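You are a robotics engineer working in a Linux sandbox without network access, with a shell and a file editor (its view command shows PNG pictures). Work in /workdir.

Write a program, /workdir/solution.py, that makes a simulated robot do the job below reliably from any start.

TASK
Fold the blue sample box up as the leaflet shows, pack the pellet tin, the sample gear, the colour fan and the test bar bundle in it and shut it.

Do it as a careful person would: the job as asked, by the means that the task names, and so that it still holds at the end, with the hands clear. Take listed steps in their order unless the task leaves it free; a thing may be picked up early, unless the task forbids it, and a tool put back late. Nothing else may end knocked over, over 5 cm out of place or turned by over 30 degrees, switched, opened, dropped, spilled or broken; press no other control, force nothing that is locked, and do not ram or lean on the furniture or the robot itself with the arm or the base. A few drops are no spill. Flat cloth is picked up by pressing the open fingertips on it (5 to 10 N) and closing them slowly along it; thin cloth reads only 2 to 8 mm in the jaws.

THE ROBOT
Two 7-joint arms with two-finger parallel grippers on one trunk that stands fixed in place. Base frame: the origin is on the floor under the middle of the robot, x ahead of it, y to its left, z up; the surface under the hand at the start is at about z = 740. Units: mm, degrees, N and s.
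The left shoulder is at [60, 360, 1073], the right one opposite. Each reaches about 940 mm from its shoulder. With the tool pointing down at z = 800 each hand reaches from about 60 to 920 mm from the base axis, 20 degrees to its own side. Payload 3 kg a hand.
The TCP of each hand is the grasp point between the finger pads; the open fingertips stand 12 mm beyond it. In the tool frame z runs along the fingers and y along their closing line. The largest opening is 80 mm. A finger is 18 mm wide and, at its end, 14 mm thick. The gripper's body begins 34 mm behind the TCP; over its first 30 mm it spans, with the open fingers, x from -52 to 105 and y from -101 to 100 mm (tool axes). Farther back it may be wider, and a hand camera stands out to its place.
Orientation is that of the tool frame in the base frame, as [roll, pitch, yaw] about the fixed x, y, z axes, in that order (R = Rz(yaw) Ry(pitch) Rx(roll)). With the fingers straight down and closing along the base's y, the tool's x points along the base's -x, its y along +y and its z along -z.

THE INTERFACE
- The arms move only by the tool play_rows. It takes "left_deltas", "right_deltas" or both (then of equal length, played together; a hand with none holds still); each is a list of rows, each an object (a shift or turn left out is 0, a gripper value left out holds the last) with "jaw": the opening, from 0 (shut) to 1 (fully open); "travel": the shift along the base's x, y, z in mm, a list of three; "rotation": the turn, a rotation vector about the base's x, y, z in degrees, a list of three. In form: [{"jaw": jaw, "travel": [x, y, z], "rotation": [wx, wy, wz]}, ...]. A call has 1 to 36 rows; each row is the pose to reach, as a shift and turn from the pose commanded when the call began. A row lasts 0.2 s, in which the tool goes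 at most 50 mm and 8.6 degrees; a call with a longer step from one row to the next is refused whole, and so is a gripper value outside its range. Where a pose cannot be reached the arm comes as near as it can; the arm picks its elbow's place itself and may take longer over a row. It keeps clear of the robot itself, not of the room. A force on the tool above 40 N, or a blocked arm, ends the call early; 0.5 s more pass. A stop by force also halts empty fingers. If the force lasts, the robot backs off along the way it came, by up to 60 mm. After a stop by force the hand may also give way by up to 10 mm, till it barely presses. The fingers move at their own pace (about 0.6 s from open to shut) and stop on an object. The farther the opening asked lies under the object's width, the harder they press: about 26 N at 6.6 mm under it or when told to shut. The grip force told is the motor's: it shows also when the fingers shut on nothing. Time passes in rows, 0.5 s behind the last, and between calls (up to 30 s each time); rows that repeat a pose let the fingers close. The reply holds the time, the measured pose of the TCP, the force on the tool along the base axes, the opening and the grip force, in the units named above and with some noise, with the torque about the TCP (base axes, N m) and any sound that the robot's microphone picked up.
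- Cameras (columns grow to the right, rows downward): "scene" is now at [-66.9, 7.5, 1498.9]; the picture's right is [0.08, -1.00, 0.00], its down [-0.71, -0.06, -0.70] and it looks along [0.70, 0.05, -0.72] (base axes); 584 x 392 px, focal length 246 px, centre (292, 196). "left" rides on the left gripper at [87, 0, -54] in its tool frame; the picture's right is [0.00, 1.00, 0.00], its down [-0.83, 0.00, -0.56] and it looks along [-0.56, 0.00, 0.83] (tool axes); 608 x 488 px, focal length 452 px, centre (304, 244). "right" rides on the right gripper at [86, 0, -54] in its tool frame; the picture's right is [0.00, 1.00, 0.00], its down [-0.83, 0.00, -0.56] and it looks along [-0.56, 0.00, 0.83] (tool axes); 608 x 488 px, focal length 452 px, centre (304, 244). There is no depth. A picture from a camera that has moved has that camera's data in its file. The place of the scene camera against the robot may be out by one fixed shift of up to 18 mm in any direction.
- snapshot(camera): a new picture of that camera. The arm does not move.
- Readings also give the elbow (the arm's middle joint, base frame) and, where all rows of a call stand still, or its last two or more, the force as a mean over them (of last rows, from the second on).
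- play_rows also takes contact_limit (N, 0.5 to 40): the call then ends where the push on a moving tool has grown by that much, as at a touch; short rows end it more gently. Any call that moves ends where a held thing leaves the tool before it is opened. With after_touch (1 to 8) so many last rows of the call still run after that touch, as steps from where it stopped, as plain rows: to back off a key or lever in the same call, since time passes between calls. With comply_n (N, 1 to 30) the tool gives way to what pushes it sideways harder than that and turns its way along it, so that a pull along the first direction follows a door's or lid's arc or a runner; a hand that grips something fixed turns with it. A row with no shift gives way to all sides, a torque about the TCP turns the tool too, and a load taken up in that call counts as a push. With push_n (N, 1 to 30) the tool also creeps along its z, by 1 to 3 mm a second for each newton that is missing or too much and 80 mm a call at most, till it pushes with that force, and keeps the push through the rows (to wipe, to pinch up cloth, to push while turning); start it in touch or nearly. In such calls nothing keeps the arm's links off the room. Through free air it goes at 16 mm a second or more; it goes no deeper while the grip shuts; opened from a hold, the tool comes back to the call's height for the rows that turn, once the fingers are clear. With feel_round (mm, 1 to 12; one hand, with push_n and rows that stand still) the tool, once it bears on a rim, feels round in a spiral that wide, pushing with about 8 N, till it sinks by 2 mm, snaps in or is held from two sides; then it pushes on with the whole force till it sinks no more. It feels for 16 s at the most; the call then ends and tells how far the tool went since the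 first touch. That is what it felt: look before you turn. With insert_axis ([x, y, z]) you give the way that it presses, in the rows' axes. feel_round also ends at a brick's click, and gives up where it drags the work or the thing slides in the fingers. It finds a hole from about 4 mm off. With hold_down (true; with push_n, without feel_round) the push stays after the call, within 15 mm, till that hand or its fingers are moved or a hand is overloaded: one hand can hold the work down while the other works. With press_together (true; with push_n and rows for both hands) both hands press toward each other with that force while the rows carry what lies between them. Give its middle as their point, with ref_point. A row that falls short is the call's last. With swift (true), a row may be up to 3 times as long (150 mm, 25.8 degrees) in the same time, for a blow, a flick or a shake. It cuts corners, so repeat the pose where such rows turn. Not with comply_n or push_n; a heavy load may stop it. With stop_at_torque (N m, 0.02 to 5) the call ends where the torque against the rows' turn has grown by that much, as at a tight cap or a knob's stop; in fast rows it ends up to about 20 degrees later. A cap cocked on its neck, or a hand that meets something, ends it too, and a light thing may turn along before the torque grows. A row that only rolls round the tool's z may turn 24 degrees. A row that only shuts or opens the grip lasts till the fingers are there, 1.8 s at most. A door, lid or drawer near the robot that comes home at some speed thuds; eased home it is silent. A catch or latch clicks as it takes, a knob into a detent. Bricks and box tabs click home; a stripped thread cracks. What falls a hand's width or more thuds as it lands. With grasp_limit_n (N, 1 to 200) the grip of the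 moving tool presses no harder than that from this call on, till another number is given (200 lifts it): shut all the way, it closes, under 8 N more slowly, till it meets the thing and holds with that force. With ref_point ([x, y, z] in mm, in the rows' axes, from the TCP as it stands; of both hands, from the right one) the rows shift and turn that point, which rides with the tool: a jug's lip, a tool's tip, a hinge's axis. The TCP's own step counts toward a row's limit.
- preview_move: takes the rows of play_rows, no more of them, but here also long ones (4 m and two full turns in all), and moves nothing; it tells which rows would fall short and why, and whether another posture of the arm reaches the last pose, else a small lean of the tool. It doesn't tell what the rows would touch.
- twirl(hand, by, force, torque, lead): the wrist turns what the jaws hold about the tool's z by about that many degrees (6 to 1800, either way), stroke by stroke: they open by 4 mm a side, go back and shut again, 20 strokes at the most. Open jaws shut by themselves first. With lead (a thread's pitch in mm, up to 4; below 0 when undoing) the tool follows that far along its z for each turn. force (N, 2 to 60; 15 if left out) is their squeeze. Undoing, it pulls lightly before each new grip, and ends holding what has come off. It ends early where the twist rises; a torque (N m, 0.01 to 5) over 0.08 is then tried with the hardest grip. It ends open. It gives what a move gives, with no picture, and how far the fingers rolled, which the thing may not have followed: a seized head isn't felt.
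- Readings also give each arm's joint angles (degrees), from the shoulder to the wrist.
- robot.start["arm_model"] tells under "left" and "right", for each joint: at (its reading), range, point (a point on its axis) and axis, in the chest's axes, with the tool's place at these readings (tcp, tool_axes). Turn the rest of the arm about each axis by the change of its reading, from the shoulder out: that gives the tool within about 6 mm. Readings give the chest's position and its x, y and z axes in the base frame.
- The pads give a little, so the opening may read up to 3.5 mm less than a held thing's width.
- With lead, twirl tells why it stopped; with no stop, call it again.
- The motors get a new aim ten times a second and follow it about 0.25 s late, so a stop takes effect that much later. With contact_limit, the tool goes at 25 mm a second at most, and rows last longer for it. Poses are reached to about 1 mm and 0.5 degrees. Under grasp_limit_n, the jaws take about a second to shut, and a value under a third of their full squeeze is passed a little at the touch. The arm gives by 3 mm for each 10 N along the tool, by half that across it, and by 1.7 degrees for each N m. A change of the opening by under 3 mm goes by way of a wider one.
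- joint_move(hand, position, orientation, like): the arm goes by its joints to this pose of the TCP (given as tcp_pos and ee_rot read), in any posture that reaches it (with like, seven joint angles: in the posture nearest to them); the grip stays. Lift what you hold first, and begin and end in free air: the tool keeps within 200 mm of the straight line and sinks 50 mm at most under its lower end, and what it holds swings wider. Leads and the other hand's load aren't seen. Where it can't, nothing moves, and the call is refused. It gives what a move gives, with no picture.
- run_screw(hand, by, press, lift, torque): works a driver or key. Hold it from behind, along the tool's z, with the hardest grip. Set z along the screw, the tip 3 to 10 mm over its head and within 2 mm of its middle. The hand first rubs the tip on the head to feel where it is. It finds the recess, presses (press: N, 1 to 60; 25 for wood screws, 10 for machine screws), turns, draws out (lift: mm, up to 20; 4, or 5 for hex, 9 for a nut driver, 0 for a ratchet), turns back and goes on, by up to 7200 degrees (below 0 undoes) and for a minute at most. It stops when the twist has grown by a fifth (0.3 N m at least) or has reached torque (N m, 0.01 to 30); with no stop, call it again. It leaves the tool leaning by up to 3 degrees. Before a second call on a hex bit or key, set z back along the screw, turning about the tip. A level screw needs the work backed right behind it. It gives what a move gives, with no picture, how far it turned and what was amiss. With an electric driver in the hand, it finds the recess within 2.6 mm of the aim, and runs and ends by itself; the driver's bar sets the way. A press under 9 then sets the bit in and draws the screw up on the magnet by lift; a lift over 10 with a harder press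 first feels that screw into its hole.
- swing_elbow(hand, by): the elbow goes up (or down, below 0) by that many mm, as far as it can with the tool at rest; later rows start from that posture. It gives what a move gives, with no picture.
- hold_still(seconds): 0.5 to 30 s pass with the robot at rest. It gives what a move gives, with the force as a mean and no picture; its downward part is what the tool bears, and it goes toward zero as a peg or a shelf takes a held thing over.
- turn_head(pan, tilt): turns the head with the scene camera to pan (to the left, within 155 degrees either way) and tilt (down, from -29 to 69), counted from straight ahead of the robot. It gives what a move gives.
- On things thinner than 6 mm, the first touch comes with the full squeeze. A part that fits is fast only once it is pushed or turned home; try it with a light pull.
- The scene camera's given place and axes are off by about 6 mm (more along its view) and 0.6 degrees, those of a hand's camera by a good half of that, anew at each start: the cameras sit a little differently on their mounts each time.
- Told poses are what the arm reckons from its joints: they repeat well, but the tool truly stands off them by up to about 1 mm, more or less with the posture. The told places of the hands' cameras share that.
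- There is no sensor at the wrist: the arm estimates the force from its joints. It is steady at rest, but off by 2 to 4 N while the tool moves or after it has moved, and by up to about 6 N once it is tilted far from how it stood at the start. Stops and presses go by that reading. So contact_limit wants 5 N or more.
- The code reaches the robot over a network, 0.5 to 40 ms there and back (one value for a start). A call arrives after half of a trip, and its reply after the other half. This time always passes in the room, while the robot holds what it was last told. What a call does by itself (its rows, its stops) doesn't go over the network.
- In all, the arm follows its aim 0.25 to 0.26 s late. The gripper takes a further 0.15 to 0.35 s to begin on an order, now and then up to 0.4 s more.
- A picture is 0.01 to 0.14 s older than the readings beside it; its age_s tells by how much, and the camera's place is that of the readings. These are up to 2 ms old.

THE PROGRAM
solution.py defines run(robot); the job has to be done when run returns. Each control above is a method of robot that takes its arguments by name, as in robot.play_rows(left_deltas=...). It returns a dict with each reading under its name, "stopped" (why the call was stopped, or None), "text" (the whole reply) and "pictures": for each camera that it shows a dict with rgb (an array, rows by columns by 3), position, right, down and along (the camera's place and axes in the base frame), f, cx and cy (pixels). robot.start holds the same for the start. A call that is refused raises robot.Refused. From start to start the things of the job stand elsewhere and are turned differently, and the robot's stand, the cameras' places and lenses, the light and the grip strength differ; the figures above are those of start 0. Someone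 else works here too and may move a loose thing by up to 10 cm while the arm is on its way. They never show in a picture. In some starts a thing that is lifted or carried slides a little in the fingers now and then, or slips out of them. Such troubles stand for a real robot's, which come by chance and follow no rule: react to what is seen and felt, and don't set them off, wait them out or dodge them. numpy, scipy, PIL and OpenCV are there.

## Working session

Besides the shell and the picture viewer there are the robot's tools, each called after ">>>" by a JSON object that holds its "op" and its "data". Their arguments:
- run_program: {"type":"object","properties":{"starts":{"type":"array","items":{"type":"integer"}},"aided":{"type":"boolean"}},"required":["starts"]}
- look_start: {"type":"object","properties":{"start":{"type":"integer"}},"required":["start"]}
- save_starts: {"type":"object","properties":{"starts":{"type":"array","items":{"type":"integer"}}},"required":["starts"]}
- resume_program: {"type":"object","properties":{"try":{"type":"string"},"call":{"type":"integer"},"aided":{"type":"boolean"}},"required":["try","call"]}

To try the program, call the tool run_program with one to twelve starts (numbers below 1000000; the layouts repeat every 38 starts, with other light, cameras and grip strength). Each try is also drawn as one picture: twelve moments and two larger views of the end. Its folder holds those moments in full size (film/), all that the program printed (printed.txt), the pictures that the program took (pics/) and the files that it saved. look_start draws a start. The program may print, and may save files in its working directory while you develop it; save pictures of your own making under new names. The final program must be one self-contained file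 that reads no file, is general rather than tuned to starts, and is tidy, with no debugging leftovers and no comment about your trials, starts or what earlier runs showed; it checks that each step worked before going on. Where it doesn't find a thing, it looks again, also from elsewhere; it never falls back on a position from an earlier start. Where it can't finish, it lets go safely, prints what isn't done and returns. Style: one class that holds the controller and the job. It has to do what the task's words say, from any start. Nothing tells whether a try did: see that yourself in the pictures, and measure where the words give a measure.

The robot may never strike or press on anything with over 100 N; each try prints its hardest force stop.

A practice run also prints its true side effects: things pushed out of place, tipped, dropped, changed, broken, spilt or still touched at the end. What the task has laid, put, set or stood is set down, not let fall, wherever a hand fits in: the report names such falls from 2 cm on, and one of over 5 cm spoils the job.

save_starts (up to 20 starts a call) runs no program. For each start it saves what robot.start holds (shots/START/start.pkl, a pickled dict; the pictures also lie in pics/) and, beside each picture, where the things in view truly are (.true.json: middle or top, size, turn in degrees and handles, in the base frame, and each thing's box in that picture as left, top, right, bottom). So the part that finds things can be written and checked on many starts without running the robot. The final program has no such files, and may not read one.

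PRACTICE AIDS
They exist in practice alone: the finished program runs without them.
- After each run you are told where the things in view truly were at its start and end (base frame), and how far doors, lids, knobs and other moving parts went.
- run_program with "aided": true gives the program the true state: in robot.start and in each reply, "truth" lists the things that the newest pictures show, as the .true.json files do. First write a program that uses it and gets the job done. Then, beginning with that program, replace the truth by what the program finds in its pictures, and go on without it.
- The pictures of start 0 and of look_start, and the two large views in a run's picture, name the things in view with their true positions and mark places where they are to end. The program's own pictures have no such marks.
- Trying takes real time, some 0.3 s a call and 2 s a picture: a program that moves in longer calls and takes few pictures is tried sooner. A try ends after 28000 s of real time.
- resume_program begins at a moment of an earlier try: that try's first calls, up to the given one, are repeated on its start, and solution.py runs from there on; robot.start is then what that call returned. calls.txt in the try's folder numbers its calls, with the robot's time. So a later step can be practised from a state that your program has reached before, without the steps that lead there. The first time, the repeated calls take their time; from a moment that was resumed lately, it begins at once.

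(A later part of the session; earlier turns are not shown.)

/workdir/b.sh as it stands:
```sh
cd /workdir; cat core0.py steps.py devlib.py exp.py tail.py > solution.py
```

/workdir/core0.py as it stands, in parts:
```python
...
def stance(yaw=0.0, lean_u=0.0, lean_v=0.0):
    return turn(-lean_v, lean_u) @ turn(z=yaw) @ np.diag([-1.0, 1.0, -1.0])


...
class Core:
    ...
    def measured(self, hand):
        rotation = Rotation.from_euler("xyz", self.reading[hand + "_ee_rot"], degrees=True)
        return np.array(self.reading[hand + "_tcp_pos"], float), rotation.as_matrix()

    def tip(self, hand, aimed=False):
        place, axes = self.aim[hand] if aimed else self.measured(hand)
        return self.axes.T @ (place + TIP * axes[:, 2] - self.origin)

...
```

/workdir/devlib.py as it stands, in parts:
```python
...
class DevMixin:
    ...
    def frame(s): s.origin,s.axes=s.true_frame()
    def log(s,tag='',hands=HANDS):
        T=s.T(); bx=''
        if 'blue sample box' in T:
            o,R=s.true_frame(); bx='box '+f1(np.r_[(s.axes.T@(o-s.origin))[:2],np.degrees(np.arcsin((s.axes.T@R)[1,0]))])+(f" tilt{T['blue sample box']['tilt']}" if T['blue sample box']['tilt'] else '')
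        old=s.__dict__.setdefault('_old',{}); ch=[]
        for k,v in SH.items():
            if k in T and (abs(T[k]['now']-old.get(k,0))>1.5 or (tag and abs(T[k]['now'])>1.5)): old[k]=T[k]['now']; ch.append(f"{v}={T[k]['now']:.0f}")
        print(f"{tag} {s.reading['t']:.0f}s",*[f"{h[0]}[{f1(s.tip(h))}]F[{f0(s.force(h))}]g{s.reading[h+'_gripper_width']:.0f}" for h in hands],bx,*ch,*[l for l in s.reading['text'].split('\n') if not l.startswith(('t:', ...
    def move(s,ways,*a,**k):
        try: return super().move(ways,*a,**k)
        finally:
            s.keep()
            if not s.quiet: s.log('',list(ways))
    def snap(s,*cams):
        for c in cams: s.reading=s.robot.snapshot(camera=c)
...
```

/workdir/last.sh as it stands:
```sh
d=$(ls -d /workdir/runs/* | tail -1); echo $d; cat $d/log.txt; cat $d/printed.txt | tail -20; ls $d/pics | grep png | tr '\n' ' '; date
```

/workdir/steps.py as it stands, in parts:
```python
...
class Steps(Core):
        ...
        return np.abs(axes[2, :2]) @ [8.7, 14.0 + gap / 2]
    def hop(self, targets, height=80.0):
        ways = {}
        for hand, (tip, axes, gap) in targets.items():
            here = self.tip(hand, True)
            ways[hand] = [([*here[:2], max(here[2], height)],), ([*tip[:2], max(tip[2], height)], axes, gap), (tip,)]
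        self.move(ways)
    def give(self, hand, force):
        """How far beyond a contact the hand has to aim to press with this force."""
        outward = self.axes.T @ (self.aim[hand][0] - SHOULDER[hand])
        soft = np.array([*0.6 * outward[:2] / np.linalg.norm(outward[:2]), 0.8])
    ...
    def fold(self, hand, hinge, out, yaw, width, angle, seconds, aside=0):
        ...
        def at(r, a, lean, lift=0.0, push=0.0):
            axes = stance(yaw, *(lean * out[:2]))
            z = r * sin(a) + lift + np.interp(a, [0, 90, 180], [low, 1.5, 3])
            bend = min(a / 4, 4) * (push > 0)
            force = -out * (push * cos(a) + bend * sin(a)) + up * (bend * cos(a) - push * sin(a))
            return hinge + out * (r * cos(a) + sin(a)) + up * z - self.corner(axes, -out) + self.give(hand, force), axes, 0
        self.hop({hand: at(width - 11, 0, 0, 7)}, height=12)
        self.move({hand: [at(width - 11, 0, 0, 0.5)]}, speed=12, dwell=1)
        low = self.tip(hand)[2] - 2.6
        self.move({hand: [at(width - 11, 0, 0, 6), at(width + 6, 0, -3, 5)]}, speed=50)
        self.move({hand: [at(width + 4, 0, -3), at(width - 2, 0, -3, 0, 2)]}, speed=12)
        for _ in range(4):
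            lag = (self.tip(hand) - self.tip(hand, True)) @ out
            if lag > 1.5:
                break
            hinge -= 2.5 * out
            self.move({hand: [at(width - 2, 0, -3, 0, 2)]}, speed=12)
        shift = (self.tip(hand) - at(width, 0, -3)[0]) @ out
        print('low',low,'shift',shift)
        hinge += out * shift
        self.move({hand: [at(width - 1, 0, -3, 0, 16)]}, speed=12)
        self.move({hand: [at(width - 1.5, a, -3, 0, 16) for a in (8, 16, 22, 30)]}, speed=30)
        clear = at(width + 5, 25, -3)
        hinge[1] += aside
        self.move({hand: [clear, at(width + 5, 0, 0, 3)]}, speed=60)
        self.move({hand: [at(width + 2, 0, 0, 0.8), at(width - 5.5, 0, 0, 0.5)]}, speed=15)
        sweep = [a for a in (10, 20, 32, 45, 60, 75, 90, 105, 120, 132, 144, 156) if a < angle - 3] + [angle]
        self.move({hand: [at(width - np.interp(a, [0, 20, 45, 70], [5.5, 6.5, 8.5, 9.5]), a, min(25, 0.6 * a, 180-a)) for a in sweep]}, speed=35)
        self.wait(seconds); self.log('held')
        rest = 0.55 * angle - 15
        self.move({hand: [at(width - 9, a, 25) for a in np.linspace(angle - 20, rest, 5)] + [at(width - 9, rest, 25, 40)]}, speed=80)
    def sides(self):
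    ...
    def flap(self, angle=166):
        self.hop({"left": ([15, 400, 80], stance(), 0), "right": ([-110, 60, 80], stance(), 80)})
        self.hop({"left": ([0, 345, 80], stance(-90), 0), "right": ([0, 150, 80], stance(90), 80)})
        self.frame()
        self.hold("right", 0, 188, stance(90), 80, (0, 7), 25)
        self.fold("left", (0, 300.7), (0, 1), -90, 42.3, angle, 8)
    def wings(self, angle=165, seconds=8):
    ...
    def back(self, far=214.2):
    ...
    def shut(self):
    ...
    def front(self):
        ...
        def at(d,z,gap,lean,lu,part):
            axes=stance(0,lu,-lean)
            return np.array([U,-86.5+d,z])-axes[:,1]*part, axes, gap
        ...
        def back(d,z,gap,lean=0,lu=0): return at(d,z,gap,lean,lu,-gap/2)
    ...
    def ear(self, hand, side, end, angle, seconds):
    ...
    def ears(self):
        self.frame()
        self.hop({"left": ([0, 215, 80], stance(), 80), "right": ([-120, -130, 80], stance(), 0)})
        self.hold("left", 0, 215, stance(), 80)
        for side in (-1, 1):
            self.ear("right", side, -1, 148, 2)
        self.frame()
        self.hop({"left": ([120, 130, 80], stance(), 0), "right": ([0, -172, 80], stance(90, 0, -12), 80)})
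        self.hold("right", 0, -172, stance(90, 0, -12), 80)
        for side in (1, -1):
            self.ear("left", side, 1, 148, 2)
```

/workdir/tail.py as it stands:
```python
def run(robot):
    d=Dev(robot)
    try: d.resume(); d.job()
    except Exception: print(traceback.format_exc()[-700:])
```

```bash
cd /workdir && ./last.sh
```

```text
/workdir/runs/045_start12
state from /workdir/runs/032_start12/state.pkl 158.2
!!handgap 0
 160s l[-19.8,50.5,84.4]F[-1,-1,0]g0 box -1.4,0.5,-0.5 LS=89 RS=89 LBE=81 FW=90 WT=83 IW=96
!!handgap 2
 162s l[0.7,229.8,250.1]F[0,-1,0]g0 box -1.4,0.5,-0.5
low 0.5001644930308884 shift 0.8296218574188288
held 189s l[87.1,248.3,30.5]F[4,1,2]g0 r[-45.9,196.2,5.1]F[-6,-2,30]g80 box 0.8,1.9,0.7 LS=89 RS=89 LBE=81 RBE=81 WT=83 IW=96 RW=103
!!handgap 7
!!handgap 7
!!handgap 11
low 0.7000731081065168 shift 1.6269664137480788
!!handgap 9
!!handgap 5
!!handgap 11
held 216s l[13.9,251.1,6.4]F[5,1,28]g80 r[-87.8,200.6,29.9]F[-4,-0,2]g0 box 2.7,-0.2,0.2 LS=89 RS=89 LBE=81 RBE=81 WT=83 IW=96 LW=103 RW=58
WINGS 218s l[13.9,251.1,6.4]F[5,1,29]g80 r[-120.8,199.1,61.9]F[1,-0,0]g0 box 2.7,-0.2,0.2 LS=89 RS=89 LBE=81 RBE=81 WT=83 IW=96 LW=58 RW=58
low 0.4000913850357164 shift 0.7178808301828781
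!!handgap 0
held 252s l[-0.2,278.3,9.4]F[-2,3,1]g0 r[0.6,188.1,3.0]F[-0,-4,27]g80 box 0.0,0.1,0.0 LS=89 RS=89 LBE=81 RBE=81 WT=83 IW=96 FL=165 LW=58 RW=58
FLAP 254s l[-0.3,318.2,70.3]F[-2,-1,2]g0 r[0.6,188.2,3.0]F[-1,-6,28]g80 box 0.1,-0.0,0.1 LS=89 RS=89 LBE=81 RBE=81 WT=83 IW=96 FL=98 LW=58 RW=58
 258s r[-91.6,-15.5,59.1]F[0,0,-0]g80 box -1.0,-0.0,0.2
 259s r[-91.3,-15.1,53.4]F[1,-2,13]g80 box -1.0,-0.0,0.1
 260s r[-91.8,-15.2,53.3]F[0,-1,20]g80 box -1.1,-0.0,0.1 tilt1
 264s l[-0.1,298.1,23.0]F[-2,-1,2]g36 box -1.1,-0.0,0.1 tilt1
 266s l[-0.2,298.3,23.2]F[-2,-1,1]g3 box -1.3,-0.0,0.1 tilt1 FL=96
 267s l[-1.0,287.2,78.3]F[-3,-6,-3]g3 box -1.4,0.2,0.2 tilt1 BW=10 LID=6 FL=92
 268s l[-1.0,261.3,127.5]F[-5,-7,-6]g3 box -1.2,0.2,0.1 tilt1 BW=22 LID=10 FL=90
 270s l[-1.2,222.5,169.0]F[-4,-6,-8]g3 box -0.8,0.1,0.1 tilt2 BW=28 LID=22 FL=85
 277s l[0.6,274.9,105.4]F[-1,-1,-1]g3 box -0.5,0.8,-0.1 tilt2 BW=16 LID=9 FL=92
 279s l[-0.3,274.2,105.1]F[-2,-1,-2]g50 box -0.5,0.8,-0.2 tilt2 BW=10 LID=4
 280s l[-0.5,248.2,156.4]F[-2,0,0]g50 box -0.5,0.8,-0.2 tilt2
BROKEN 280s l[-0.5,248.2,156.4]F[-2,0,0]g50 r[-92.4,-14.0,52.9]F[-1,1,19]g80 box -0.5,0.8,-0.2 tilt2 LS=89 RS=89 LBE=81 FW=90 WT=83 IW=96 BW=10 LID=4 FL=92 LW=58 RW=58
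 284s r[0.4,-85.0,100.5]F[-2,0,1]g80 box -2.3,-0.8,0.1
 285s r[-0.2,-84.7,60.4]F[-1,-3,0]g80 box -0.0,0.0,0.0
 286s r[-0.6,-86.1,54.5]F[-2,-3,11]g80 box 0.0,0.0,0.1
 287s r[-0.6,-86.0,54.4]F[-3,-4,17]g80 box 0.1,0.0,0.1
 292s l[-0.2,323.7,10.9]F[-1,-1,1]g0 box 0.1,0.1,0.0
 294s l[0.4,280.2,41.0]F[-3,-0,1]g0 box 0.2,-0.1,0.1 BW=15 LID=7 FL=99
 295s l[-0.5,257.5,91.0]F[-3,-1,-1]g0 box 0.2,-0.1,0.0 BW=23 LID=12
 297s l[0.1,209.1,133.8]F[-3,1,1]g0 box 0.1,-0.1,0.1 tilt1 BW=26 LID=30
 298s l[-0.4,149.3,151.1]F[-1,1,0]g0 box 0.2,0.1,0.0 BW=34 LID=50
 300s l[0.0,98.7,148.3]F[-2,1,1]g0 box 0.2,0.1,-0.0 BW=44 LID=62
 301s l[0.1,76.0,140.3]F[-3,1,2]g0 box 0.3,0.1,-0.1 BW=47 LID=70
 313s l[-0.3,336.8,114.8]F[-4,-2,-0]g0 box 0.1,0.3,0.0 BW=20 LID=36
BACK 313s l[-0.3,336.8,114.8]F[-4,-2,-0]g0 r[-0.4,-86.1,53.7]F[-0,-5,16]g80 box 0.1,0.3,0.0 LS=89 RS=89 FW=90 WT=83 IW=96 BW=20 LID=36 FL=98 LW=58
 318s l[-0.0,81.2,141.5]F[-0,1,1]g0 box 0.1,0.3,0.0 BW=28 LID=89
 319s l[0.2,63.1,138.6]F[-2,3,1]g0 box 0.1,0.3,0.1 BW=35
 321s l[0.0,39.9,131.8]F[0,1,0]g0 box 0.2,0.3,-0.0 BW=42 LID=92
 322s l[0.0,18.4,117.5]F[-1,3,1]g0 box 0.2,0.3,0.0 BW=45 LID=100 LW=50
 323s l[-0.0,8.6,107.7]F[-2,4,2]g0 box 0.2,0.3,0.0 BW=47 LID=104 LW=37
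 325s l[-0.1,0.9,97.0]F[-3,4,5]g0 box 0.1,0.3,-0.0 BW=49 LID=107 LW=19
 326s l[-0.2,-5.2,87.4]F[-4,7,8]g0 box 0.2,0.3,0.0 BW=52 LID=109 LW=0
 326s l[-0.1,-10.6,80.4]F[-5,6,11]g0 box 0.3,0.2,-0.1 BW=56 LW=-16
 327s l[0.2,-14.4,75.8]F[-6,9,19]g0 box 0.3,0.2,-0.0 BW=58 LW=-25
!!handgap 14
 328s l[0.2,-17.8,71.6]F[-11,11,31]g0 box 0.3,0.1,-0.1 BW=61 LW=-32
!!handgap 14
 329s l[2.5,-19.0,74.4]F[2,2,4]g4 box 1.1,-0.2,0.1 LID=106 LW=-24 stopped in row 1 (left hand): the force on the tool passed its limit at 44 N (the readings are from after the stop); the commanded pose is now the measured one
ne 237, in run
    def run(pts,**k): s.move({'left':list(pts)},**k)
                      ~~~~~~^^^^^^^^^^^^^^^^^^^^^^^^
  File "solution.py", line 338, in move
    try: return super().move(ways,*a,**k)
                ~~~~~~~~~~~~^^^^^^^^^^^^^
  File "solution.py", line 75, in move
    self.play(rows, **options)
    ~~~~~~~~~^^^^^^^^^^^^^^^^^
  File "solution.py", line 313, in play
    return super().play(rows,**k)
           ~~~~~~~~~~~~^^^^^^^^^^
  File "solution.py", line 92, in play
    raise Trouble(stopped)
<run_path>.Trouble: stopped in row 1 (left hand): the force on the tool passed its limit at 44 N (the readings are from after the stop); the commanded pose is now the measured one

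104_left.png 178_left.png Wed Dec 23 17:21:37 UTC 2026
```

```bash
cd /workdir && python3 - <<'E'
s=open('/workdir/steps.py').read()
s=s.replace('self.ear("right", side, -1, 148, 2)','self.ear("right", side, -1, 155, 7)').replace('self.ear("left", side, 1, 148, 2)','self.ear("left", side, 1, 158, 8)')
open('/workdir/steps.py','w').write(s)
E
cat > exp.py <<'E'
class Dev(DevMixin,Steps):
    def job(s):
        s.frame(); s.quiet=True
        s.sides(); s.log('SIDES')
        s.ears(); s.log('EARS')
        s.quiet=False
        s.frame()
        s.front(); s.log('FRONT'); s.quiet=True
        s.move({'left':[(s.tip('left')+[0,20,80],),([0,230,250],stance(0,25))]}); s.snap('left')
        s.frame()
        s.wings(110,4); s.log('WINGS')
        s.flap(); s.log('FLAP')
        s.frame()
        s.quiet=False
        s.back()
        s.shut()
E
./b.sh
```

```text
(no output)
```

>>> {"op": "run_program", "data": {"starts": [12,6], "aided": true}}

```text
start 12: the program ran to its end; ended at 289 s after 120 calls; force stops 1, the hardest at 40 N; side effects: sb box lid is still touched; picture: runs/046_start12/film.png
truly, at the start (base frame, mm): blue sample box middle [558.0, 20.0, 741.0], turned 7.0 degrees; pellet tin middle [603.0, -330.0, 749.0], turned -19.0 degrees; blue sample box inside top [558.0, 22.0, 743.0], turned 7.0 degrees; sample gear middle [857.0, -206.0, 748.0], turned -154.0 degrees; colour fan middle [733.0, 462.0, 748.0], turned 65.0 degrees; test bar bundle middle [495.0, 426.0, 748.0], turned -66.0 degrees; blue sample box left lid wing middle [425.0, 228.0, 741.0], turned to 0.0 degrees (shut 90.0, open 0.0); blue sample box left front ear middle [456.0, -105.0, 741.0], turned to -0.0 degrees (shut 90.0, open 0.0); blue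 sample box inner wall middle [579.0, -148.0, 741.0], turned to -0.0 degrees (shut 90.0, open 0.0); blue sample box lid middle [532.0, 238.0, 741.0], turned to 0.0 degrees (shut 90.0, open 0.0); blue sample box lid flap middle [520.0, 340.0, 741.0], turned to 0.0 degrees (shut 90.0, open 0.0); blue sample box wall top middle [575.0, -120.0, 741.0], turned to -0.0 degrees (shut 90.0, open 0.0); blue sample box front wall middle [572.0, -91.0, 741.0], turned to -0.0 degrees (shut 90.0, open 0.0); blue sample box left back ear middle [429.0, 117.0, 741.0], turned to 0.0 degrees (shut 90.0, open 0.0); blue sample box back wall middle [545.0, 132.0, 741.0], turned to -0.0 degrees (shut 90.0, open 0.0); blue sample box right lid wing middle [637.0, 254.0, 741.0], turned to 0.0 degrees (shut 90.0, open 0.0)
truly, at the end (base frame, mm): blue sample box middle [563.0, 26.0, 742.0], turned 8.0 degrees; blue sample box inside top [563.0, 28.0, 743.0], turned 8.0 degrees; colour fan middle [733.0, 462.0, 748.0], turned 65.0 degrees; test bar bundle middle [495.0, 426.0, 748.0], turned -66.0 degrees; blue sample box lid flap middle [520.0, 345.0, 744.0], turned to 5.5 degrees (shut 90.0, open 0.0); blue sample box lid middle [534.0, 243.0, 741.0], turned to 0.0 degrees (shut 90.0, open 0.0); blue sample box back wall middle [548.0, 137.0, 742.0], turned to -0.0 degrees (shut 90.0, open 0.0); blue sample box right lid wing middle [630.0, 260.0, 758.0], turned to 57.5 degrees (shut 90.0, open 0.0); blue sample box left lid wing middle [436.0, 233.0, 758.0], turned to 57.3 degrees (shut 90.0, open 0.0); blue sample box right back ear middle [615.0, 117.0, 768.0], turned to 90.9 degrees (shut 90.0, open 0.0); blue sample box left back ear middle [489.0, 99.0, 768.0], turned to 91.0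 degrees (shut 90.0, open 0.0); blue sample box right side middle [655.0, 39.0, 767.0], turned to 88.7 degrees (shut 90.0, open 0.0); blue sample box left side middle [472.0, 14.0, 767.0], turned to 88.7 degrees (shut 90.0, open 0.0); blue sample box inner wall middle [574.0, -53.0, 768.0], turned to 98.5 degrees (shut 90.0, open 0.0); blue sample box wall top middle [575.0, -57.0, 793.0], turned to 80.6 degrees (shut 90.0, open 0.0); leaflet middle [912.0, 139.0, 873.0], turned -93.0 degrees
truly, parts that move: blue sample box left lid wing turns from 90 (shut) to 0 (open) degrees: 0 at the start, -0.2 to 102.1 on the way, 57.3 at the end; blue sample box left front ear turns from 90 (shut) to 0 (open) degrees: -0 at the start, -12.4 to 149.6 on the way, 89.6 at the end; blue sample box inner wall turns from 90 (shut) to 0 (open) degrees: -0 at the start, -0 to 107.3 on the way, 98.5 at the end; blue sample box lid turns from 90 (shut) to 0 (open) degrees: 0 at the start, 0 to 0.1 on the way, 0 at the end; blue sample box lid flap turns from 90 (shut) to 0 (open) degrees: 0 at the start, -0.1 to 24.3 on the way, 5.5 at the end; blue sample box wall top turns from 90 (shut) to 0 (open) degrees: -0 at the start, -0.1 to 97.3 on the way, 80.6 at the end; blue sample box front wall turns from 90 (shut) to 0 (open) degrees: -0 at the start, -0 to 90.1 on the way, 89.5 at the end; blue sample box left back ear turns from 90 (shut) to 0 (open) degrees: 0 at the start, -12.4 to 154.7 on the way, 91 at the end

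start 6: the program ran to its end; ended at 88 s after 31 calls; force stops 1, the hardest at 40 N; side effects: sb box is still touched; picture: runs/046_start6/film.png
truly, at the start (base frame, mm): blue sample box middle [547.0, -63.0, 741.0], turned 3.0 degrees; pellet tin middle [521.0, -315.0, 749.0], turned 54.0 degrees; blue sample box inside top [547.0, -61.0, 743.0], turned 3.0 degrees; sample gear middle [773.0, -353.0, 748.0], turned 128.0 degrees; colour fan middle [566.0, 366.0, 748.0], turned -92.0 degrees; test bar bundle middle [706.0, 271.0, 748.0], turned -68.0 degrees; blue sample box lid middle [536.0, 156.0, 741.0], turned to 0.0 degrees (shut 90.0, open 0.0); blue sample box right lid wing middle [643.0, 165.0, 741.0], turned to 0.0 degrees (shut 90.0, open 0.0); blue sample box back wall middle [541.0, 49.0, 741.0], turned to -0.0 degrees (shut 90.0, open 0.0); blue sample box lid flap middle [531.0, 258.0, 741.0], turned to 0.0 degrees (shut 90.0, open 0.0); blue sample box inner wall middle [555.0, -232.0, 741.0], turned to -0.0 degrees (shut 90.0, open 0.0); blue sample box left lid wing middle [429.0, 154.0, 741.0], turned to 0.0 degrees (shut 90.0, open 0.0); blue sample box wall top middle [554.0, -204.0, 741.0], turned to -0.0 degrees (shut 90.0, open 0.0); blue sample box right back ear middle [658.0, 54.0, 741.0], turned to 0.0 degrees (shut 90.0, open 0.0); blue sample box front wall middle [553.0, -175.0, 741.0], turned to -0.0 degrees (shut 90.0, open 0.0); blue sample box left front ear middle [436.0, -181.0, 741.0], turned to -0.0 degrees (shut 90.0, open 0.0)
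truly, at the end (base frame, mm): blue sample box middle [545.0, -61.0, 741.0], turned 4.0 degrees; blue sample box inside top [545.0, -60.0, 743.0], turned 4.0 degrees; sample gear middle [773.0, -353.0, 748.0], turned 128.0 degrees; colour fan middle [566.0, 366.0, 748.0], turned -92.0 degrees; test bar bundle middle [706.0, 271.0, 748.0], turned -68.0 degrees; blue sample box right side middle [640.0, -55.0, 767.0], turned to 80.7 degrees (shut 90.0, open 0.0); blue sample box left side middle [451.0, -67.0, 767.0], turned to 83.7 degrees (shut 90.0, open 0.0); blue sample box left front ear middle [458.0, -180.0, 767.0], turned to -0.1 degrees (shut 90.0, open 0.0); blue sample box back wall middle [538.0, 51.0, 742.0], turned to 0.0 degrees (shut 90.0, open 0.0); blue sample box right back ear middle [633.0, 56.0, 767.0], turned to -0.4 degrees (shut 90.0, open 0.0); blue sample box front wall middle [552.0, -173.0, 742.0], turned to 0.0 degrees (shut 90.0, open 0.0); blue sample box right front ear middle [648.0, -167.0, 767.0], turned to -0.3 degrees (shut 90.0, open 0.0); blue sample box wall top middle [554.0, -202.0, 742.0], turned to -0.0 degrees (shut 90.0, open 0.0); blue sample box left back ear middle [444.0, 44.0, 767.0], turned to -0.2 degrees (shut 90.0, open 0.0); blue sample box inner wall middle [556.0, -231.0, 742.0], turned to -0.0 degrees (shut 90.0, open 0.0); blue sample box lid middle [531.0, 157.0, 742.0], turned to -0.0 degrees (shut 90.0, open 0.0)
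truly, parts that move: blue sample box lid turns from 90 (shut) to 0 (open) degrees: 0 at the start, 0 to 0 on the way, -0 at the end; blue sample box right lid wing turns from 90 (shut) to 0 (open) degrees: 0 at the start, 0 to 0 on the way, -0 at the end; blue sample box back wall turns from 90 (shut) to 0 (open) degrees: -0 at the start, -0 to 0.1 on the way, 0 at the end; blue sample box lid flap turns from 90 (shut) to 0 (open) degrees: 0 at the start, 0 to 0 on the way, 0 at the end; blue sample box inner wall turns from 90 (shut) to 0 (open) degrees: -0 at the start, -0 to -0 on the way, -0 at the end; blue sample box left lid wing turns from 90 (shut) to 0 (open) degrees: 0 at the start, 0 to 0 on the way, 0 at the end; blue sample box wall top turns from 90 (shut) to 0 (open) degrees: -0 at the start, -0 to -0 on the way, -0 at the end; blue sample box right back ear turns from 90 (shut) to 0 (open) degrees: 0 at the start, -11 to 0.1 on the way, -0.4 at the end
```

```bash
cd /workdir && cat runs/046*/log.txt | cut -c1-200; echo; grep -v '^ ' runs/047*/log.txt | cut -c1-220
```

```text
low 0.2999999999999772 shift -0.7757772224624944
held 43s l[66.4,42.2,26.0]F[5,-1,5]g0 r[-45.9,-8.8,5.2]F[-6,-1,31]g80 box -1.0,1.1,0.6 RS=140 RFE=-12 RBE=-12
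low 0.7002376001352331 shift 0.8973576557940532
!!handgap 9
held 86s l[19.7,10.5,6.2]F[4,-2,23]g80 r[-66.9,-41.0,25.3]F[-4,-1,7]g0 box 1.2,0.9,0.8 LS=141 RS=82 LFE=-12 RFE=-0 LBE=-12 RBE=-0
SIDES 88s l[19.6,10.5,6.2]F[3,-1,24]g80 r[-119.4,-41.6,76.6]F[0,1,-0]g0 box 1.2,0.9,0.8 LS=84 RS=82 LFE=-0 LBE=-0
EARS 163s l[-64.8,121.8,77.7]F[-2,0,0]g0 r[0.2,-172.0,5.2]F[-0,-0,12]g80 box -0.4,0.0,0.0 LS=80 LFE=88 RFE=89 LBE=91
 167s r[50.0,-213.7,5.6]F[0,0,1]g0 box -0.2,0.1,-0.0 RBE=91
 168s l[-19.9,50.3,15.2]F[-2,0,1]g0 box -0.1,0.1,-0.1 RS=80
 170s l[-19.6,50.8,8.0]F[-0,-2,9]g0 box 5.2,0.3,-0.1 RS=86
 171s l[-19.9,50.6,6.6]F[-4,-0,17]g0 box 5.2,0.3,-0.1
 173s r[50.2,-213.6,0.5]F[-2,-1,5]g0 box 5.2,0.3,-0.1
 175s r[50.0,-208.2,1.2]F[-0,-6,-0]g0 box 5.2,0.3,-0.1
 178s r[50.7,-166.7,74.7]F[-1,-5,3]g0 box 5.3,1.1,0.1 FW=32 WT=18 IW=14
 182s r[49.8,-80.2,70.6]F[-0,-5,3]g0 box 5.3,1.1,0.1 FW=50 WT=85 IW=9
 184s r[49.9,-182.5,37.3]F[-1,-2,2]g0 box 5.3,1.1,0.2 FW=23 WT=43 IW=1
 188s r[50.4,-88.3,48.7]F[-3,-4,5]g38 box 5.6,1.1,0.1 LS=82 LFE=103 FW=86 WT=74 IW=6
!!handgap 0
 193s r[50.4,-67.9,37.4]F[1,0,4]g39 box 5.6,1.1,0.1 LS=90 RS=90 LFE=90 FW=88 WT=97 IW=21
!!handgap 0
 195s r[49.9,-69.2,23.4]F[-0,3,3]g36 box 5.6,1.1,0.2 IW=42
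!!handgap 0
 197s r[49.7,-72.7,14.6]F[-1,2,4]g30 box 5.6,1.2,0.2 FW=90 IW=56
!!handgap 0
 200s r[50.1,-76.8,16.3]F[0,4,-0]g25 box 5.7,0.3,-0.2 WT=89 IW=71
!!handgap 0
 203s r[49.7,-79.0,17.3]F[0,-1,0]g18 box 5.8,0.2,-0.4 LS=88 RS=88 WT=71 IW=102
!!handgap 0
 204s r[50.1,-82.1,18.2]F[3,1,0]g10 box 5.6,0.2,-0.4 IW=107
!!handgap 0
 206s r[52.0,-83.1,11.2]F[-2,-3,13]g10 box 5.6,0.2,-0.4 WT=81 IW=100 heard: click, click
PINCH 206s l[-18.8,50.8,6.4]F[-0,-1,22]g0 r[52.0,-83.1,11.2]F[-2,-3,13]g10 box 5.6,0.2,-0.4 LS=89 RS=89 LFE=90 RFE=90 LBE=91 RBE=91 FW=90 WT=81 IW=100 heard: click, click
!!handgap 0
 207s r[50.0,-82.4,18.6]F[1,1,-1]g24 box 5.2,0.1,-0.7
!!handgap 0
 208s r[49.8,-82.7,80.3]F[1,-1,-1]g24 box 5.2,0.1,-0.7
FRONT 208s l[-18.8,50.8,6.4]F[-1,-0,22]g0 r[49.8,-82.7,80.3]F[1,-1,-1]g24 box 5.2,0.1,-0.7 LS=89 RS=89 LFE=90 RFE=90 LBE=91 RBE=91 FW=90 WT=81 IW=98
!!handgap 0
low 0.2999999999999772 shift 0.5306675400341305
held 237s l[86.7,248.3,27.9]F[3,1,1]g0 r[-46.8,196.9,5.1]F[-7,-2,21]g80 box 0.0,2.0,0.7 LS=89 RS=89 LBE=91 RBE=91 IW=98 RW=102
!!handgap 8
!!handgap 8
!!handgap 12
low 0.7000731081065168 shift 1.5804757313997584
!!handgap 10
!!handgap 6
!!handgap 11
held 266s l[14.9,250.3,6.5]F[3,1,25]g80 r[-87.7,201.8,29.6]F[-5,1,1]g0 box 3.4,0.6,0.1 LS=89 RS=89 LFE=90 LBE=91 RBE=91 LW=102 RW=58
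WINGS 268s l[14.9,250.3,6.5]F[3,1,25]g80 r[-119.7,200.7,60.7]F[1,-1,-1]g0 box 3.4,0.6,0.1 LS=89 RS=89 LFE=90 LBE=91 RBE=91 LW=57 RW=58
low 0.20009138503567048 shift 0.8040253283090237
h - 5.5, 0, 0, 0.5)]}, speed=15)
    ~~~~~~~~~^^^^^^^^^^^^^^^^^^^^^^^^^^^^^^^^^^^^^^^^^^^^^^^^^^^^^^^^^^^^^^^^^^^^^^^^^^
  File "solution.py", line 338, in move
    try: return super().move(ways,*a,**k)
                ~~~~~~~~~~~~^^^^^^^^^^^^^
  File "solution.py", line 75, in move
    self.play(rows, **options)
    ~~~~~~~~~^^^^^^^^^^^^^^^^^
  File "solution.py", line 313, in play
    return super().play(rows,**k)
           ~~~~~~~~~~~~^^^^^^^^^^
  File "solution.py", line 92, in play
    raise Trouble(stopped)
<run_path>.Trouble: stopped in row 5 (left hand): the force on the tool passed its limit at 40 N (the readings are from after the stop); the commanded pose is now the measured one

low 0.9000365540532811 shift -0.45672774326448007
held 42s l[66.5,42.1,26.2]F[3,-1,7]g0 r[-46.3,-9.4,4.7]F[-3,-3,28]g80 box -1.5,1.2,0.7 RS=140 RFE=-11 RBE=-11
low -0.19990861496430634 shift 1.322769407584076
!!handgap 6
held 85s l[18.9,10.2,6.3]F[6,-3,29]g80 r[-68.4,-41.6,25.1]F[-5,-1,7]g0 box -0.5,0.8,0.8 LS=141 RS=81 LFE=-12 RFE=-0 LBE=-12 RBE=-0
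SIDES 87s l[18.8,10.3,6.3]F[4,-1,30]g80 r[-120.0,-42.2,75.5]F[2,0,0]g0 box -0.5,0.8,0.8 LS=84 RS=81 LFE=-0 LBE=-0
^^^^^^^^^^^^^^^^^^^^^^^^^^^^^^^^^^^^^^^^^
  File "solution.py", line 129, in hop
    self.move(ways)
    ~~~~~~~~~^^^^^^
  File "solution.py", line 338, in move
    try: return super().move(ways,*a,**k)
                ~~~~~~~~~~~~^^^^^^^^^^^^^
  File "solution.py", line 75, in move
    self.play(rows, **options)
    ~~~~~~~~~^^^^^^^^^^^^^^^^^
  File "solution.py", line 313, in play
    return super().play(rows,**k)
           ~~~~~~~~~~~~^^^^^^^^^^
  File "solution.py", line 92, in play
    raise Trouble(stopped)
<run_path>.Trouble: stopped in row 2 (left hand): the force on the tool passed its limit at 40 N (the readings are from after the stop); the commanded pose is now the measured one

grep: runs/047*/log.txt: No such file or directory
```

```bash
cd /workdir
python3 - <<'E'
s=open('/workdir/steps.py').read()
old=s[s.index("        self.move({hand: [at(width + 2, 0, 0, 0.8)"):s.index("        self.move({hand: [at(width - np.interp(a, [0, 20, 45, 70]")]
new='''        self.move({hand: [at(width + 2, 0, 0, 2), at(width - 1, 0, 0, 2, 12), at(width - 2, 10, 6, 1, 11), at(width - 4.5, 20, 12, 0, 6)]}, speed=18)
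        sweep = [a for a in (32, 45, 60, 75, 90, 105, 120, 132, 144, 156) if a < angle - 3] + [angle]
'''
s=s.replace(old,new)
s=s.replace('''    def hop(self, targets, height=80.0):
        ways = {}
''','''    def hop(self, targets, height=80.0):
        ways = {h: [(self.tip(h),)] for h in targets if np.linalg.norm(self.tip(h) - self.tip(h, True)) > 3}
        if ways:
            self.move(ways, speed=25)
''')
open('/workdir/steps.py','w').write(s)
E
cat > exp.py <<'E'
class Dev(DevMixin,Steps):
    def job(s):
        s.flap(); s.log('FLAP')
        s.frame()
        s.quiet=False
        s.back()
        s.shut()
E
./b.sh; awk '$2>264 && $2<272' runs/046_start12/calls.txt
```

```text
106 266.1 s hold_still
107 268.3 s play_rows
108 270.5 s play_rows
```

>>> {"op": "resume_program", "data": {"try": "046_start12", "call": 107, "aided": true}}

```text
start 12: the program ran to its end; ended at 285 s after 10 calls; force stops 1, the hardest at 40 N; side effects: sb box lid is still touched; picture: runs/047_start12/film.png
truly, at the start (base frame, mm): blue sample box middle [558.0, 20.0, 741.0], turned 7.0 degrees; pellet tin middle [603.0, -330.0, 749.0], turned -19.0 degrees; blue sample box inside top [558.0, 22.0, 743.0], turned 7.0 degrees; sample gear middle [857.0, -206.0, 748.0], turned -154.0 degrees; colour fan middle [733.0, 462.0, 748.0], turned 65.0 degrees; test bar bundle middle [495.0, 426.0, 748.0], turned -66.0 degrees; blue sample box left lid wing middle [425.0, 228.0, 741.0], turned to 0.0 degrees (shut 90.0, open 0.0); blue sample box left front ear middle [456.0, -105.0, 741.0], turned to -0.0 degrees (shut 90.0, open 0.0); blue sample box inner wall middle [579.0, -148.0, 741.0], turned to -0.0 degrees (shut 90.0, open 0.0);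 blue sample box lid middle [532.0, 238.0, 741.0], turned to 0.0 degrees (shut 90.0, open 0.0); blue sample box lid flap middle [520.0, 340.0, 741.0], turned to 0.0 degrees (shut 90.0, open 0.0); blue sample box wall top middle [575.0, -120.0, 741.0], turned to -0.0 degrees (shut 90.0, open 0.0); blue sample box front wall middle [572.0, -91.0, 741.0], turned to -0.0 degrees (shut 90.0, open 0.0); blue sample box left back ear middle [429.0, 117.0, 741.0], turned to 0.0 degrees (shut 90.0, open 0.0); blue sample box back wall middle [545.0, 132.0, 741.0], turned to -0.0 degrees (shut 90.0, open 0.0); blue sample box right lid wing middle [637.0, 254.0, 741.0], turned to 0.0 degrees (shut 90.0, open 0.0)
truly, at the end (base frame, mm): blue sample box middle [564.0, 26.0, 742.0], turned 8.0 degrees; blue sample box inside top [564.0, 28.0, 743.0], turned 8.0 degrees; colour fan middle [733.0, 462.0, 748.0], turned 65.0 degrees; test bar bundle middle [495.0, 426.0, 748.0], turned -66.0 degrees; blue sample box lid middle [535.0, 244.0, 741.0], turned to 0.0 degrees (shut 90.0, open 0.0); blue sample box lid flap middle [522.0, 345.0, 742.0], turned to 0.1 degrees (shut 90.0, open 0.0); blue sample box back wall middle [550.0, 137.0, 741.0], turned to -0.0 degrees (shut 90.0, open 0.0); blue sample box right lid wing middle [632.0, 260.0, 758.0], turned to 57.6 degrees (shut 90.0, open 0.0); blue sample box left lid wing middle [438.0, 234.0, 758.0], turned to 57.4 degrees (shut 90.0, open 0.0); blue sample box right back ear middle [616.0, 117.0, 768.0], turned to 90.9 degrees (shut 90.0, open 0.0); blue sample box left back ear middle [491.0, 100.0, 768.0], turned to 91.0 degrees (shut 90.0, open 0.0); blue sample box right side middle [656.0, 38.0, 767.0], turned to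 88.7 degrees (shut 90.0, open 0.0); blue sample box left side middle [473.0, 14.0, 767.0], turned to 88.7 degrees (shut 90.0, open 0.0); blue sample box inner wall middle [575.0, -53.0, 768.0], turned to 98.5 degrees (shut 90.0, open 0.0); blue sample box wall top middle [575.0, -57.0, 793.0], turned to 80.6 degrees (shut 90.0, open 0.0); leaflet middle [912.0, 139.0, 873.0], turned -93.0 degrees
truly, parts that move: blue sample box left lid wing turns from 90 (shut) to 0 (open) degrees: 0 at the start, -0.2 to 102.1 on the way, 57.4 at the end; blue sample box left front ear turns from 90 (shut) to 0 (open) degrees: -0 at the start, -12.4 to 149.6 on the way, 89.6 at the end; blue sample box inner wall turns from 90 (shut) to 0 (open) degrees: -0 at the start, -0 to 107.3 on the way, 98.5 at the end; blue sample box lid turns from 90 (shut) to 0 (open) degrees: 0 at the start, 0 to 0.1 on the way, 0 at the end; blue sample box lid flap turns from 90 (shut) to 0 (open) degrees: 0 at the start, -0.1 to 0.2 on the way, 0.1 at the end; blue sample box wall top turns from 90 (shut) to 0 (open) degrees: -0 at the start, -0.1 to 97.3 on the way, 80.6 at the end; blue sample box front wall turns from 90 (shut) to 0 (open) degrees: -0 at the start, -0 to 90.1 on the way, 89.5 at the end; blue sample box left back ear turns from 90 (shut) to 0 (open) degrees: 0 at the start, -12.4 to 154.7 on the way, 91 at the end
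```

```bash
cd /workdir && ./last.sh | cut -c1-200
```

```text
/workdir/runs/047_start12
state from /workdir/runs/046_start12/state.pkl 268.3
 269s l[14.8,250.2,6.7]F[-6,0,7]g80 box 3.4,0.6,0.1 LS=89 RS=89 LFE=90 LBE=91 RBE=91 LW=57 RW=58
 271s l[15.1,400.3,78.3]F[-1,-1,-2]g0 r[-110.0,61.7,79.8]F[2,1,0]g80 box 3.4,0.6,0.1 FW=90 WT=81 IW=98
 275s l[0.1,345.9,78.3]F[-3,1,-2]g0 r[0.3,150.6,79.4]F[1,0,-0]g80 box 3.3,0.6,0.1
 276s r[0.6,189.5,7.8]F[-0,0,1]g80 box 0.1,0.0,0.0
 278s r[1.0,189.3,3.3]F[2,1,13]g79 box 0.1,0.0,-0.0
 279s r[1.0,189.3,3.2]F[-1,-6,24]g79 box 0.1,0.0,-0.0
 281s l[-0.2,340.8,5.5]F[-2,1,1]g0 box 0.1,0.0,-0.0
 282s l[-0.5,340.6,3.0]F[-4,-1,11]g0 box 0.1,0.0,-0.0
 283s l[-0.2,357.8,4.5]F[-1,-1,0]g0 box 0.1,0.0,-0.0
 285s l[0.7,354.4,0.8]F[-3,-1,1]g14 box 0.1,0.0,-0.0 stopped in row 6 (left hand): the force on the tool passed its limit at 40 N (the readings are from after the stop); the commanded pose is now the 
width - 2, 0, -3, 0, 2)]}, speed=12)
    ~~~~~~~~~^^^^^^^^^^^^^^^^^^^^^^^^^^^^^^^^^^^^^^^^^^^^^^^^^^^^^^^^^^^^^^^^^^^^^^
  File "solution.py", line 340, in move
    try: return super().move(ways,*a,**k)
                ~~~~~~~~~~~~^^^^^^^^^^^^^
  File "solution.py", line 75, in move
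    self.play(rows, **options)
    ~~~~~~~~~^^^^^^^^^^^^^^^^^
  File "solution.py", line 315, in play
    return super().play(rows,**k)
           ~~~~~~~~~~~~^^^^^^^^^^
  File "solution.py", line 92, in play
    raise Trouble(stopped)
<run_path>.Trouble: stopped in row 6 (left hand): the force on the tool passed its limit at 40 N (the readings are from after the stop); the commanded pose is now the measured one

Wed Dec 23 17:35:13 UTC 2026ls: cannot access '/workdir/runs/047_start12/pics': No such file or directory
```

```bash
cd /workdir
python3 - <<'E'
s=open('/workdir/steps.py').read()
s=s.replace('''([*tip[:2], max(tip[2], height)], axes, gap), (tip,)]
        self.move(ways)
''','''([*tip[:2], max(tip[2], height)], axes, gap), (tip,)]
        self.move(ways, dwell=1)
        for hand in targets:
            self.aim[hand] = self.measured(hand)
''')
s=s.replace("[at(width + 4, 0, -3), at(width - 2, 0, -3, 0, 2)]","[at(width + 4, 0, -3, 0.6), at(width - 2, 0, -3, 0.6, 2)]").replace("self.move({hand: [at(width - 2, 0, -3, 0, 2)]}","self.move({hand: [at(width - 2, 0, -3, 0.6, 2)]}")
open('/workdir/steps.py','w').write(s)
E
./b.sh
```

```text
(no output)
```

>>> {"op": "resume_program", "data": {"try": "046_start12", "call": 107, "aided": true}}

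```text
start 12: the program ran to its end; ended at 438 s after 59 calls; force stops 0; side effects: sb box front is still touched; sb box roll is still touched; sb box lid is still touched; picture: runs/048_start12/film.png
truly, at the start (base frame, mm): blue sample box middle [558.0, 20.0, 741.0], turned 7.0 degrees; pellet tin middle [603.0, -330.0, 749.0], turned -19.0 degrees; blue sample box inside top [558.0, 22.0, 743.0], turned 7.0 degrees; sample gear middle [857.0, -206.0, 748.0], turned -154.0 degrees; colour fan middle [733.0, 462.0, 748.0], turned 65.0 degrees; test bar bundle middle [495.0, 426.0, 748.0], turned -66.0 degrees; blue sample box left lid wing middle [425.0, 228.0, 741.0], turned to 0.0 degrees (shut 90.0, open 0.0); blue sample box left front ear middle [456.0, -105.0, 741.0], turned to -0.0 degrees (shut 90.0, open 0.0); blue sample box inner wall middle [579.0, -148.0, 741.0], turned to -0.0 degrees (shut 90.0, open 0.0); blue sample box lid middle [532.0, 238.0, 741.0], turned to 0.0 degrees (shut 90.0, open 0.0); blue sample box lid flap middle [520.0, 340.0, 741.0], turned to 0.0 degrees (shut 90.0, open 0.0); blue sample box wall top middle [575.0, -120.0, 741.0], turned to -0.0 degrees (shut 90.0, open 0.0); blue sample box front wall middle [572.0, -91.0, 741.0], turned to -0.0 degrees (shut 90.0, open 0.0); blue sample box left back ear middle [429.0, 117.0, 741.0], turned to 0.0 degrees (shut 90.0, open 0.0); blue sample box back wall middle [545.0, 132.0, 741.0], turned to -0.0 degrees (shut 90.0, open 0.0); blue sample box right lid wing middle [637.0, 254.0, 741.0], turned to 0.0 degrees (shut 90.0, open 0.0)
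truly, at the end (base frame, mm): blue sample box middle [564.0, 26.0, 741.0], turned 7.0 degrees; pellet tin middle [603.0, -330.0, 749.0], turned -19.0 degrees; colour fan middle [733.0, 462.0, 748.0], turned 65.0 degrees; test bar bundle middle [495.0, 426.0, 748.0], turned -66.0 degrees; blue sample box wall top middle [574.0, -56.0, 793.0], turned to 80.9 degrees (shut 90.0, open 0.0); blue sample box front wall middle [575.0, -60.0, 767.0], turned to 90.5 degrees (shut 90.0, open 0.0); blue sample box inner wall middle [574.0, -53.0, 768.0], turned to 98.2 degrees (shut 90.0, open 0.0); blue sample box lid flap middle [570.0, -25.0, 854.0], turned to 98.2 degrees (shut 90.0, open 0.0); blue sample box lid middle [560.0, 53.0, 833.0], turned to 72.0 degrees (shut 90.0, open 0.0); blue sample box left lid wing middle [455.0, 37.0, 835.0], turned to -2.5 degrees (shut 90.0, open 0.0); blue sample box right lid wing middle [667.0, 64.0, 835.0], turned to -2.5 degrees (shut 90.0, open 0.0); blue sample box left side middle [473.0, 14.0, 767.0], turned to 88.9 degrees (shut 90.0, open 0.0); blue sample box right side middle [655.0, 37.0, 767.0], turned to 88.9 degrees (shut 90.0, open 0.0); blue sample box back wall middle [552.0, 117.0, 767.0], turned to 77.6 degrees (shut 90.0, open 0.0); blue sample box left back ear middle [491.0, 100.0, 768.0], turned to 91.1 degrees (shut 90.0, open 0.0); blue sample box right back ear middle [616.0, 116.0, 768.0], turned to 91.0 degrees (shut 90.0, open 0.0)
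truly, parts that move: blue sample box left lid wing turns from 90 (shut) to 0 (open) degrees: 0 at the start, -18.6 to 57.4 on the way, -2.5 at the end; blue sample box left front ear turns from 90 (shut) to 0 (open) degrees: -0 at the start, -0 to -0 on the way, -0 at the end; blue sample box inner wall turns from 90 (shut) to 0 (open) degrees: -0 at the start, -0 to 98.2 on the way, 98.2 at the end; blue sample box lid turns from 90 (shut) to 0 (open) degrees: 0 at the start, -1.5 to 88.9 on the way, 72 at the end; blue sample box lid flap turns from 90 (shut) to 0 (open) degrees: 0 at the start, -0.1 to 164.9 on the way, 98.2 at the end; blue sample box wall top turns from 90 (shut) to 0 (open) degrees: -0 at the start, -0 to 80.9 on the way, 80.9 at the end; blue sample box front wall turns from 90 (shut) to 0 (open) degrees: -0 at the start, -0 to 90.5 on the way, 90.5 at the end; blue sample box left back ear turns from 90 (shut) to 0 (open) degrees: 0 at the start, 0 to 91.1 on the way, 91.1 at the end
```

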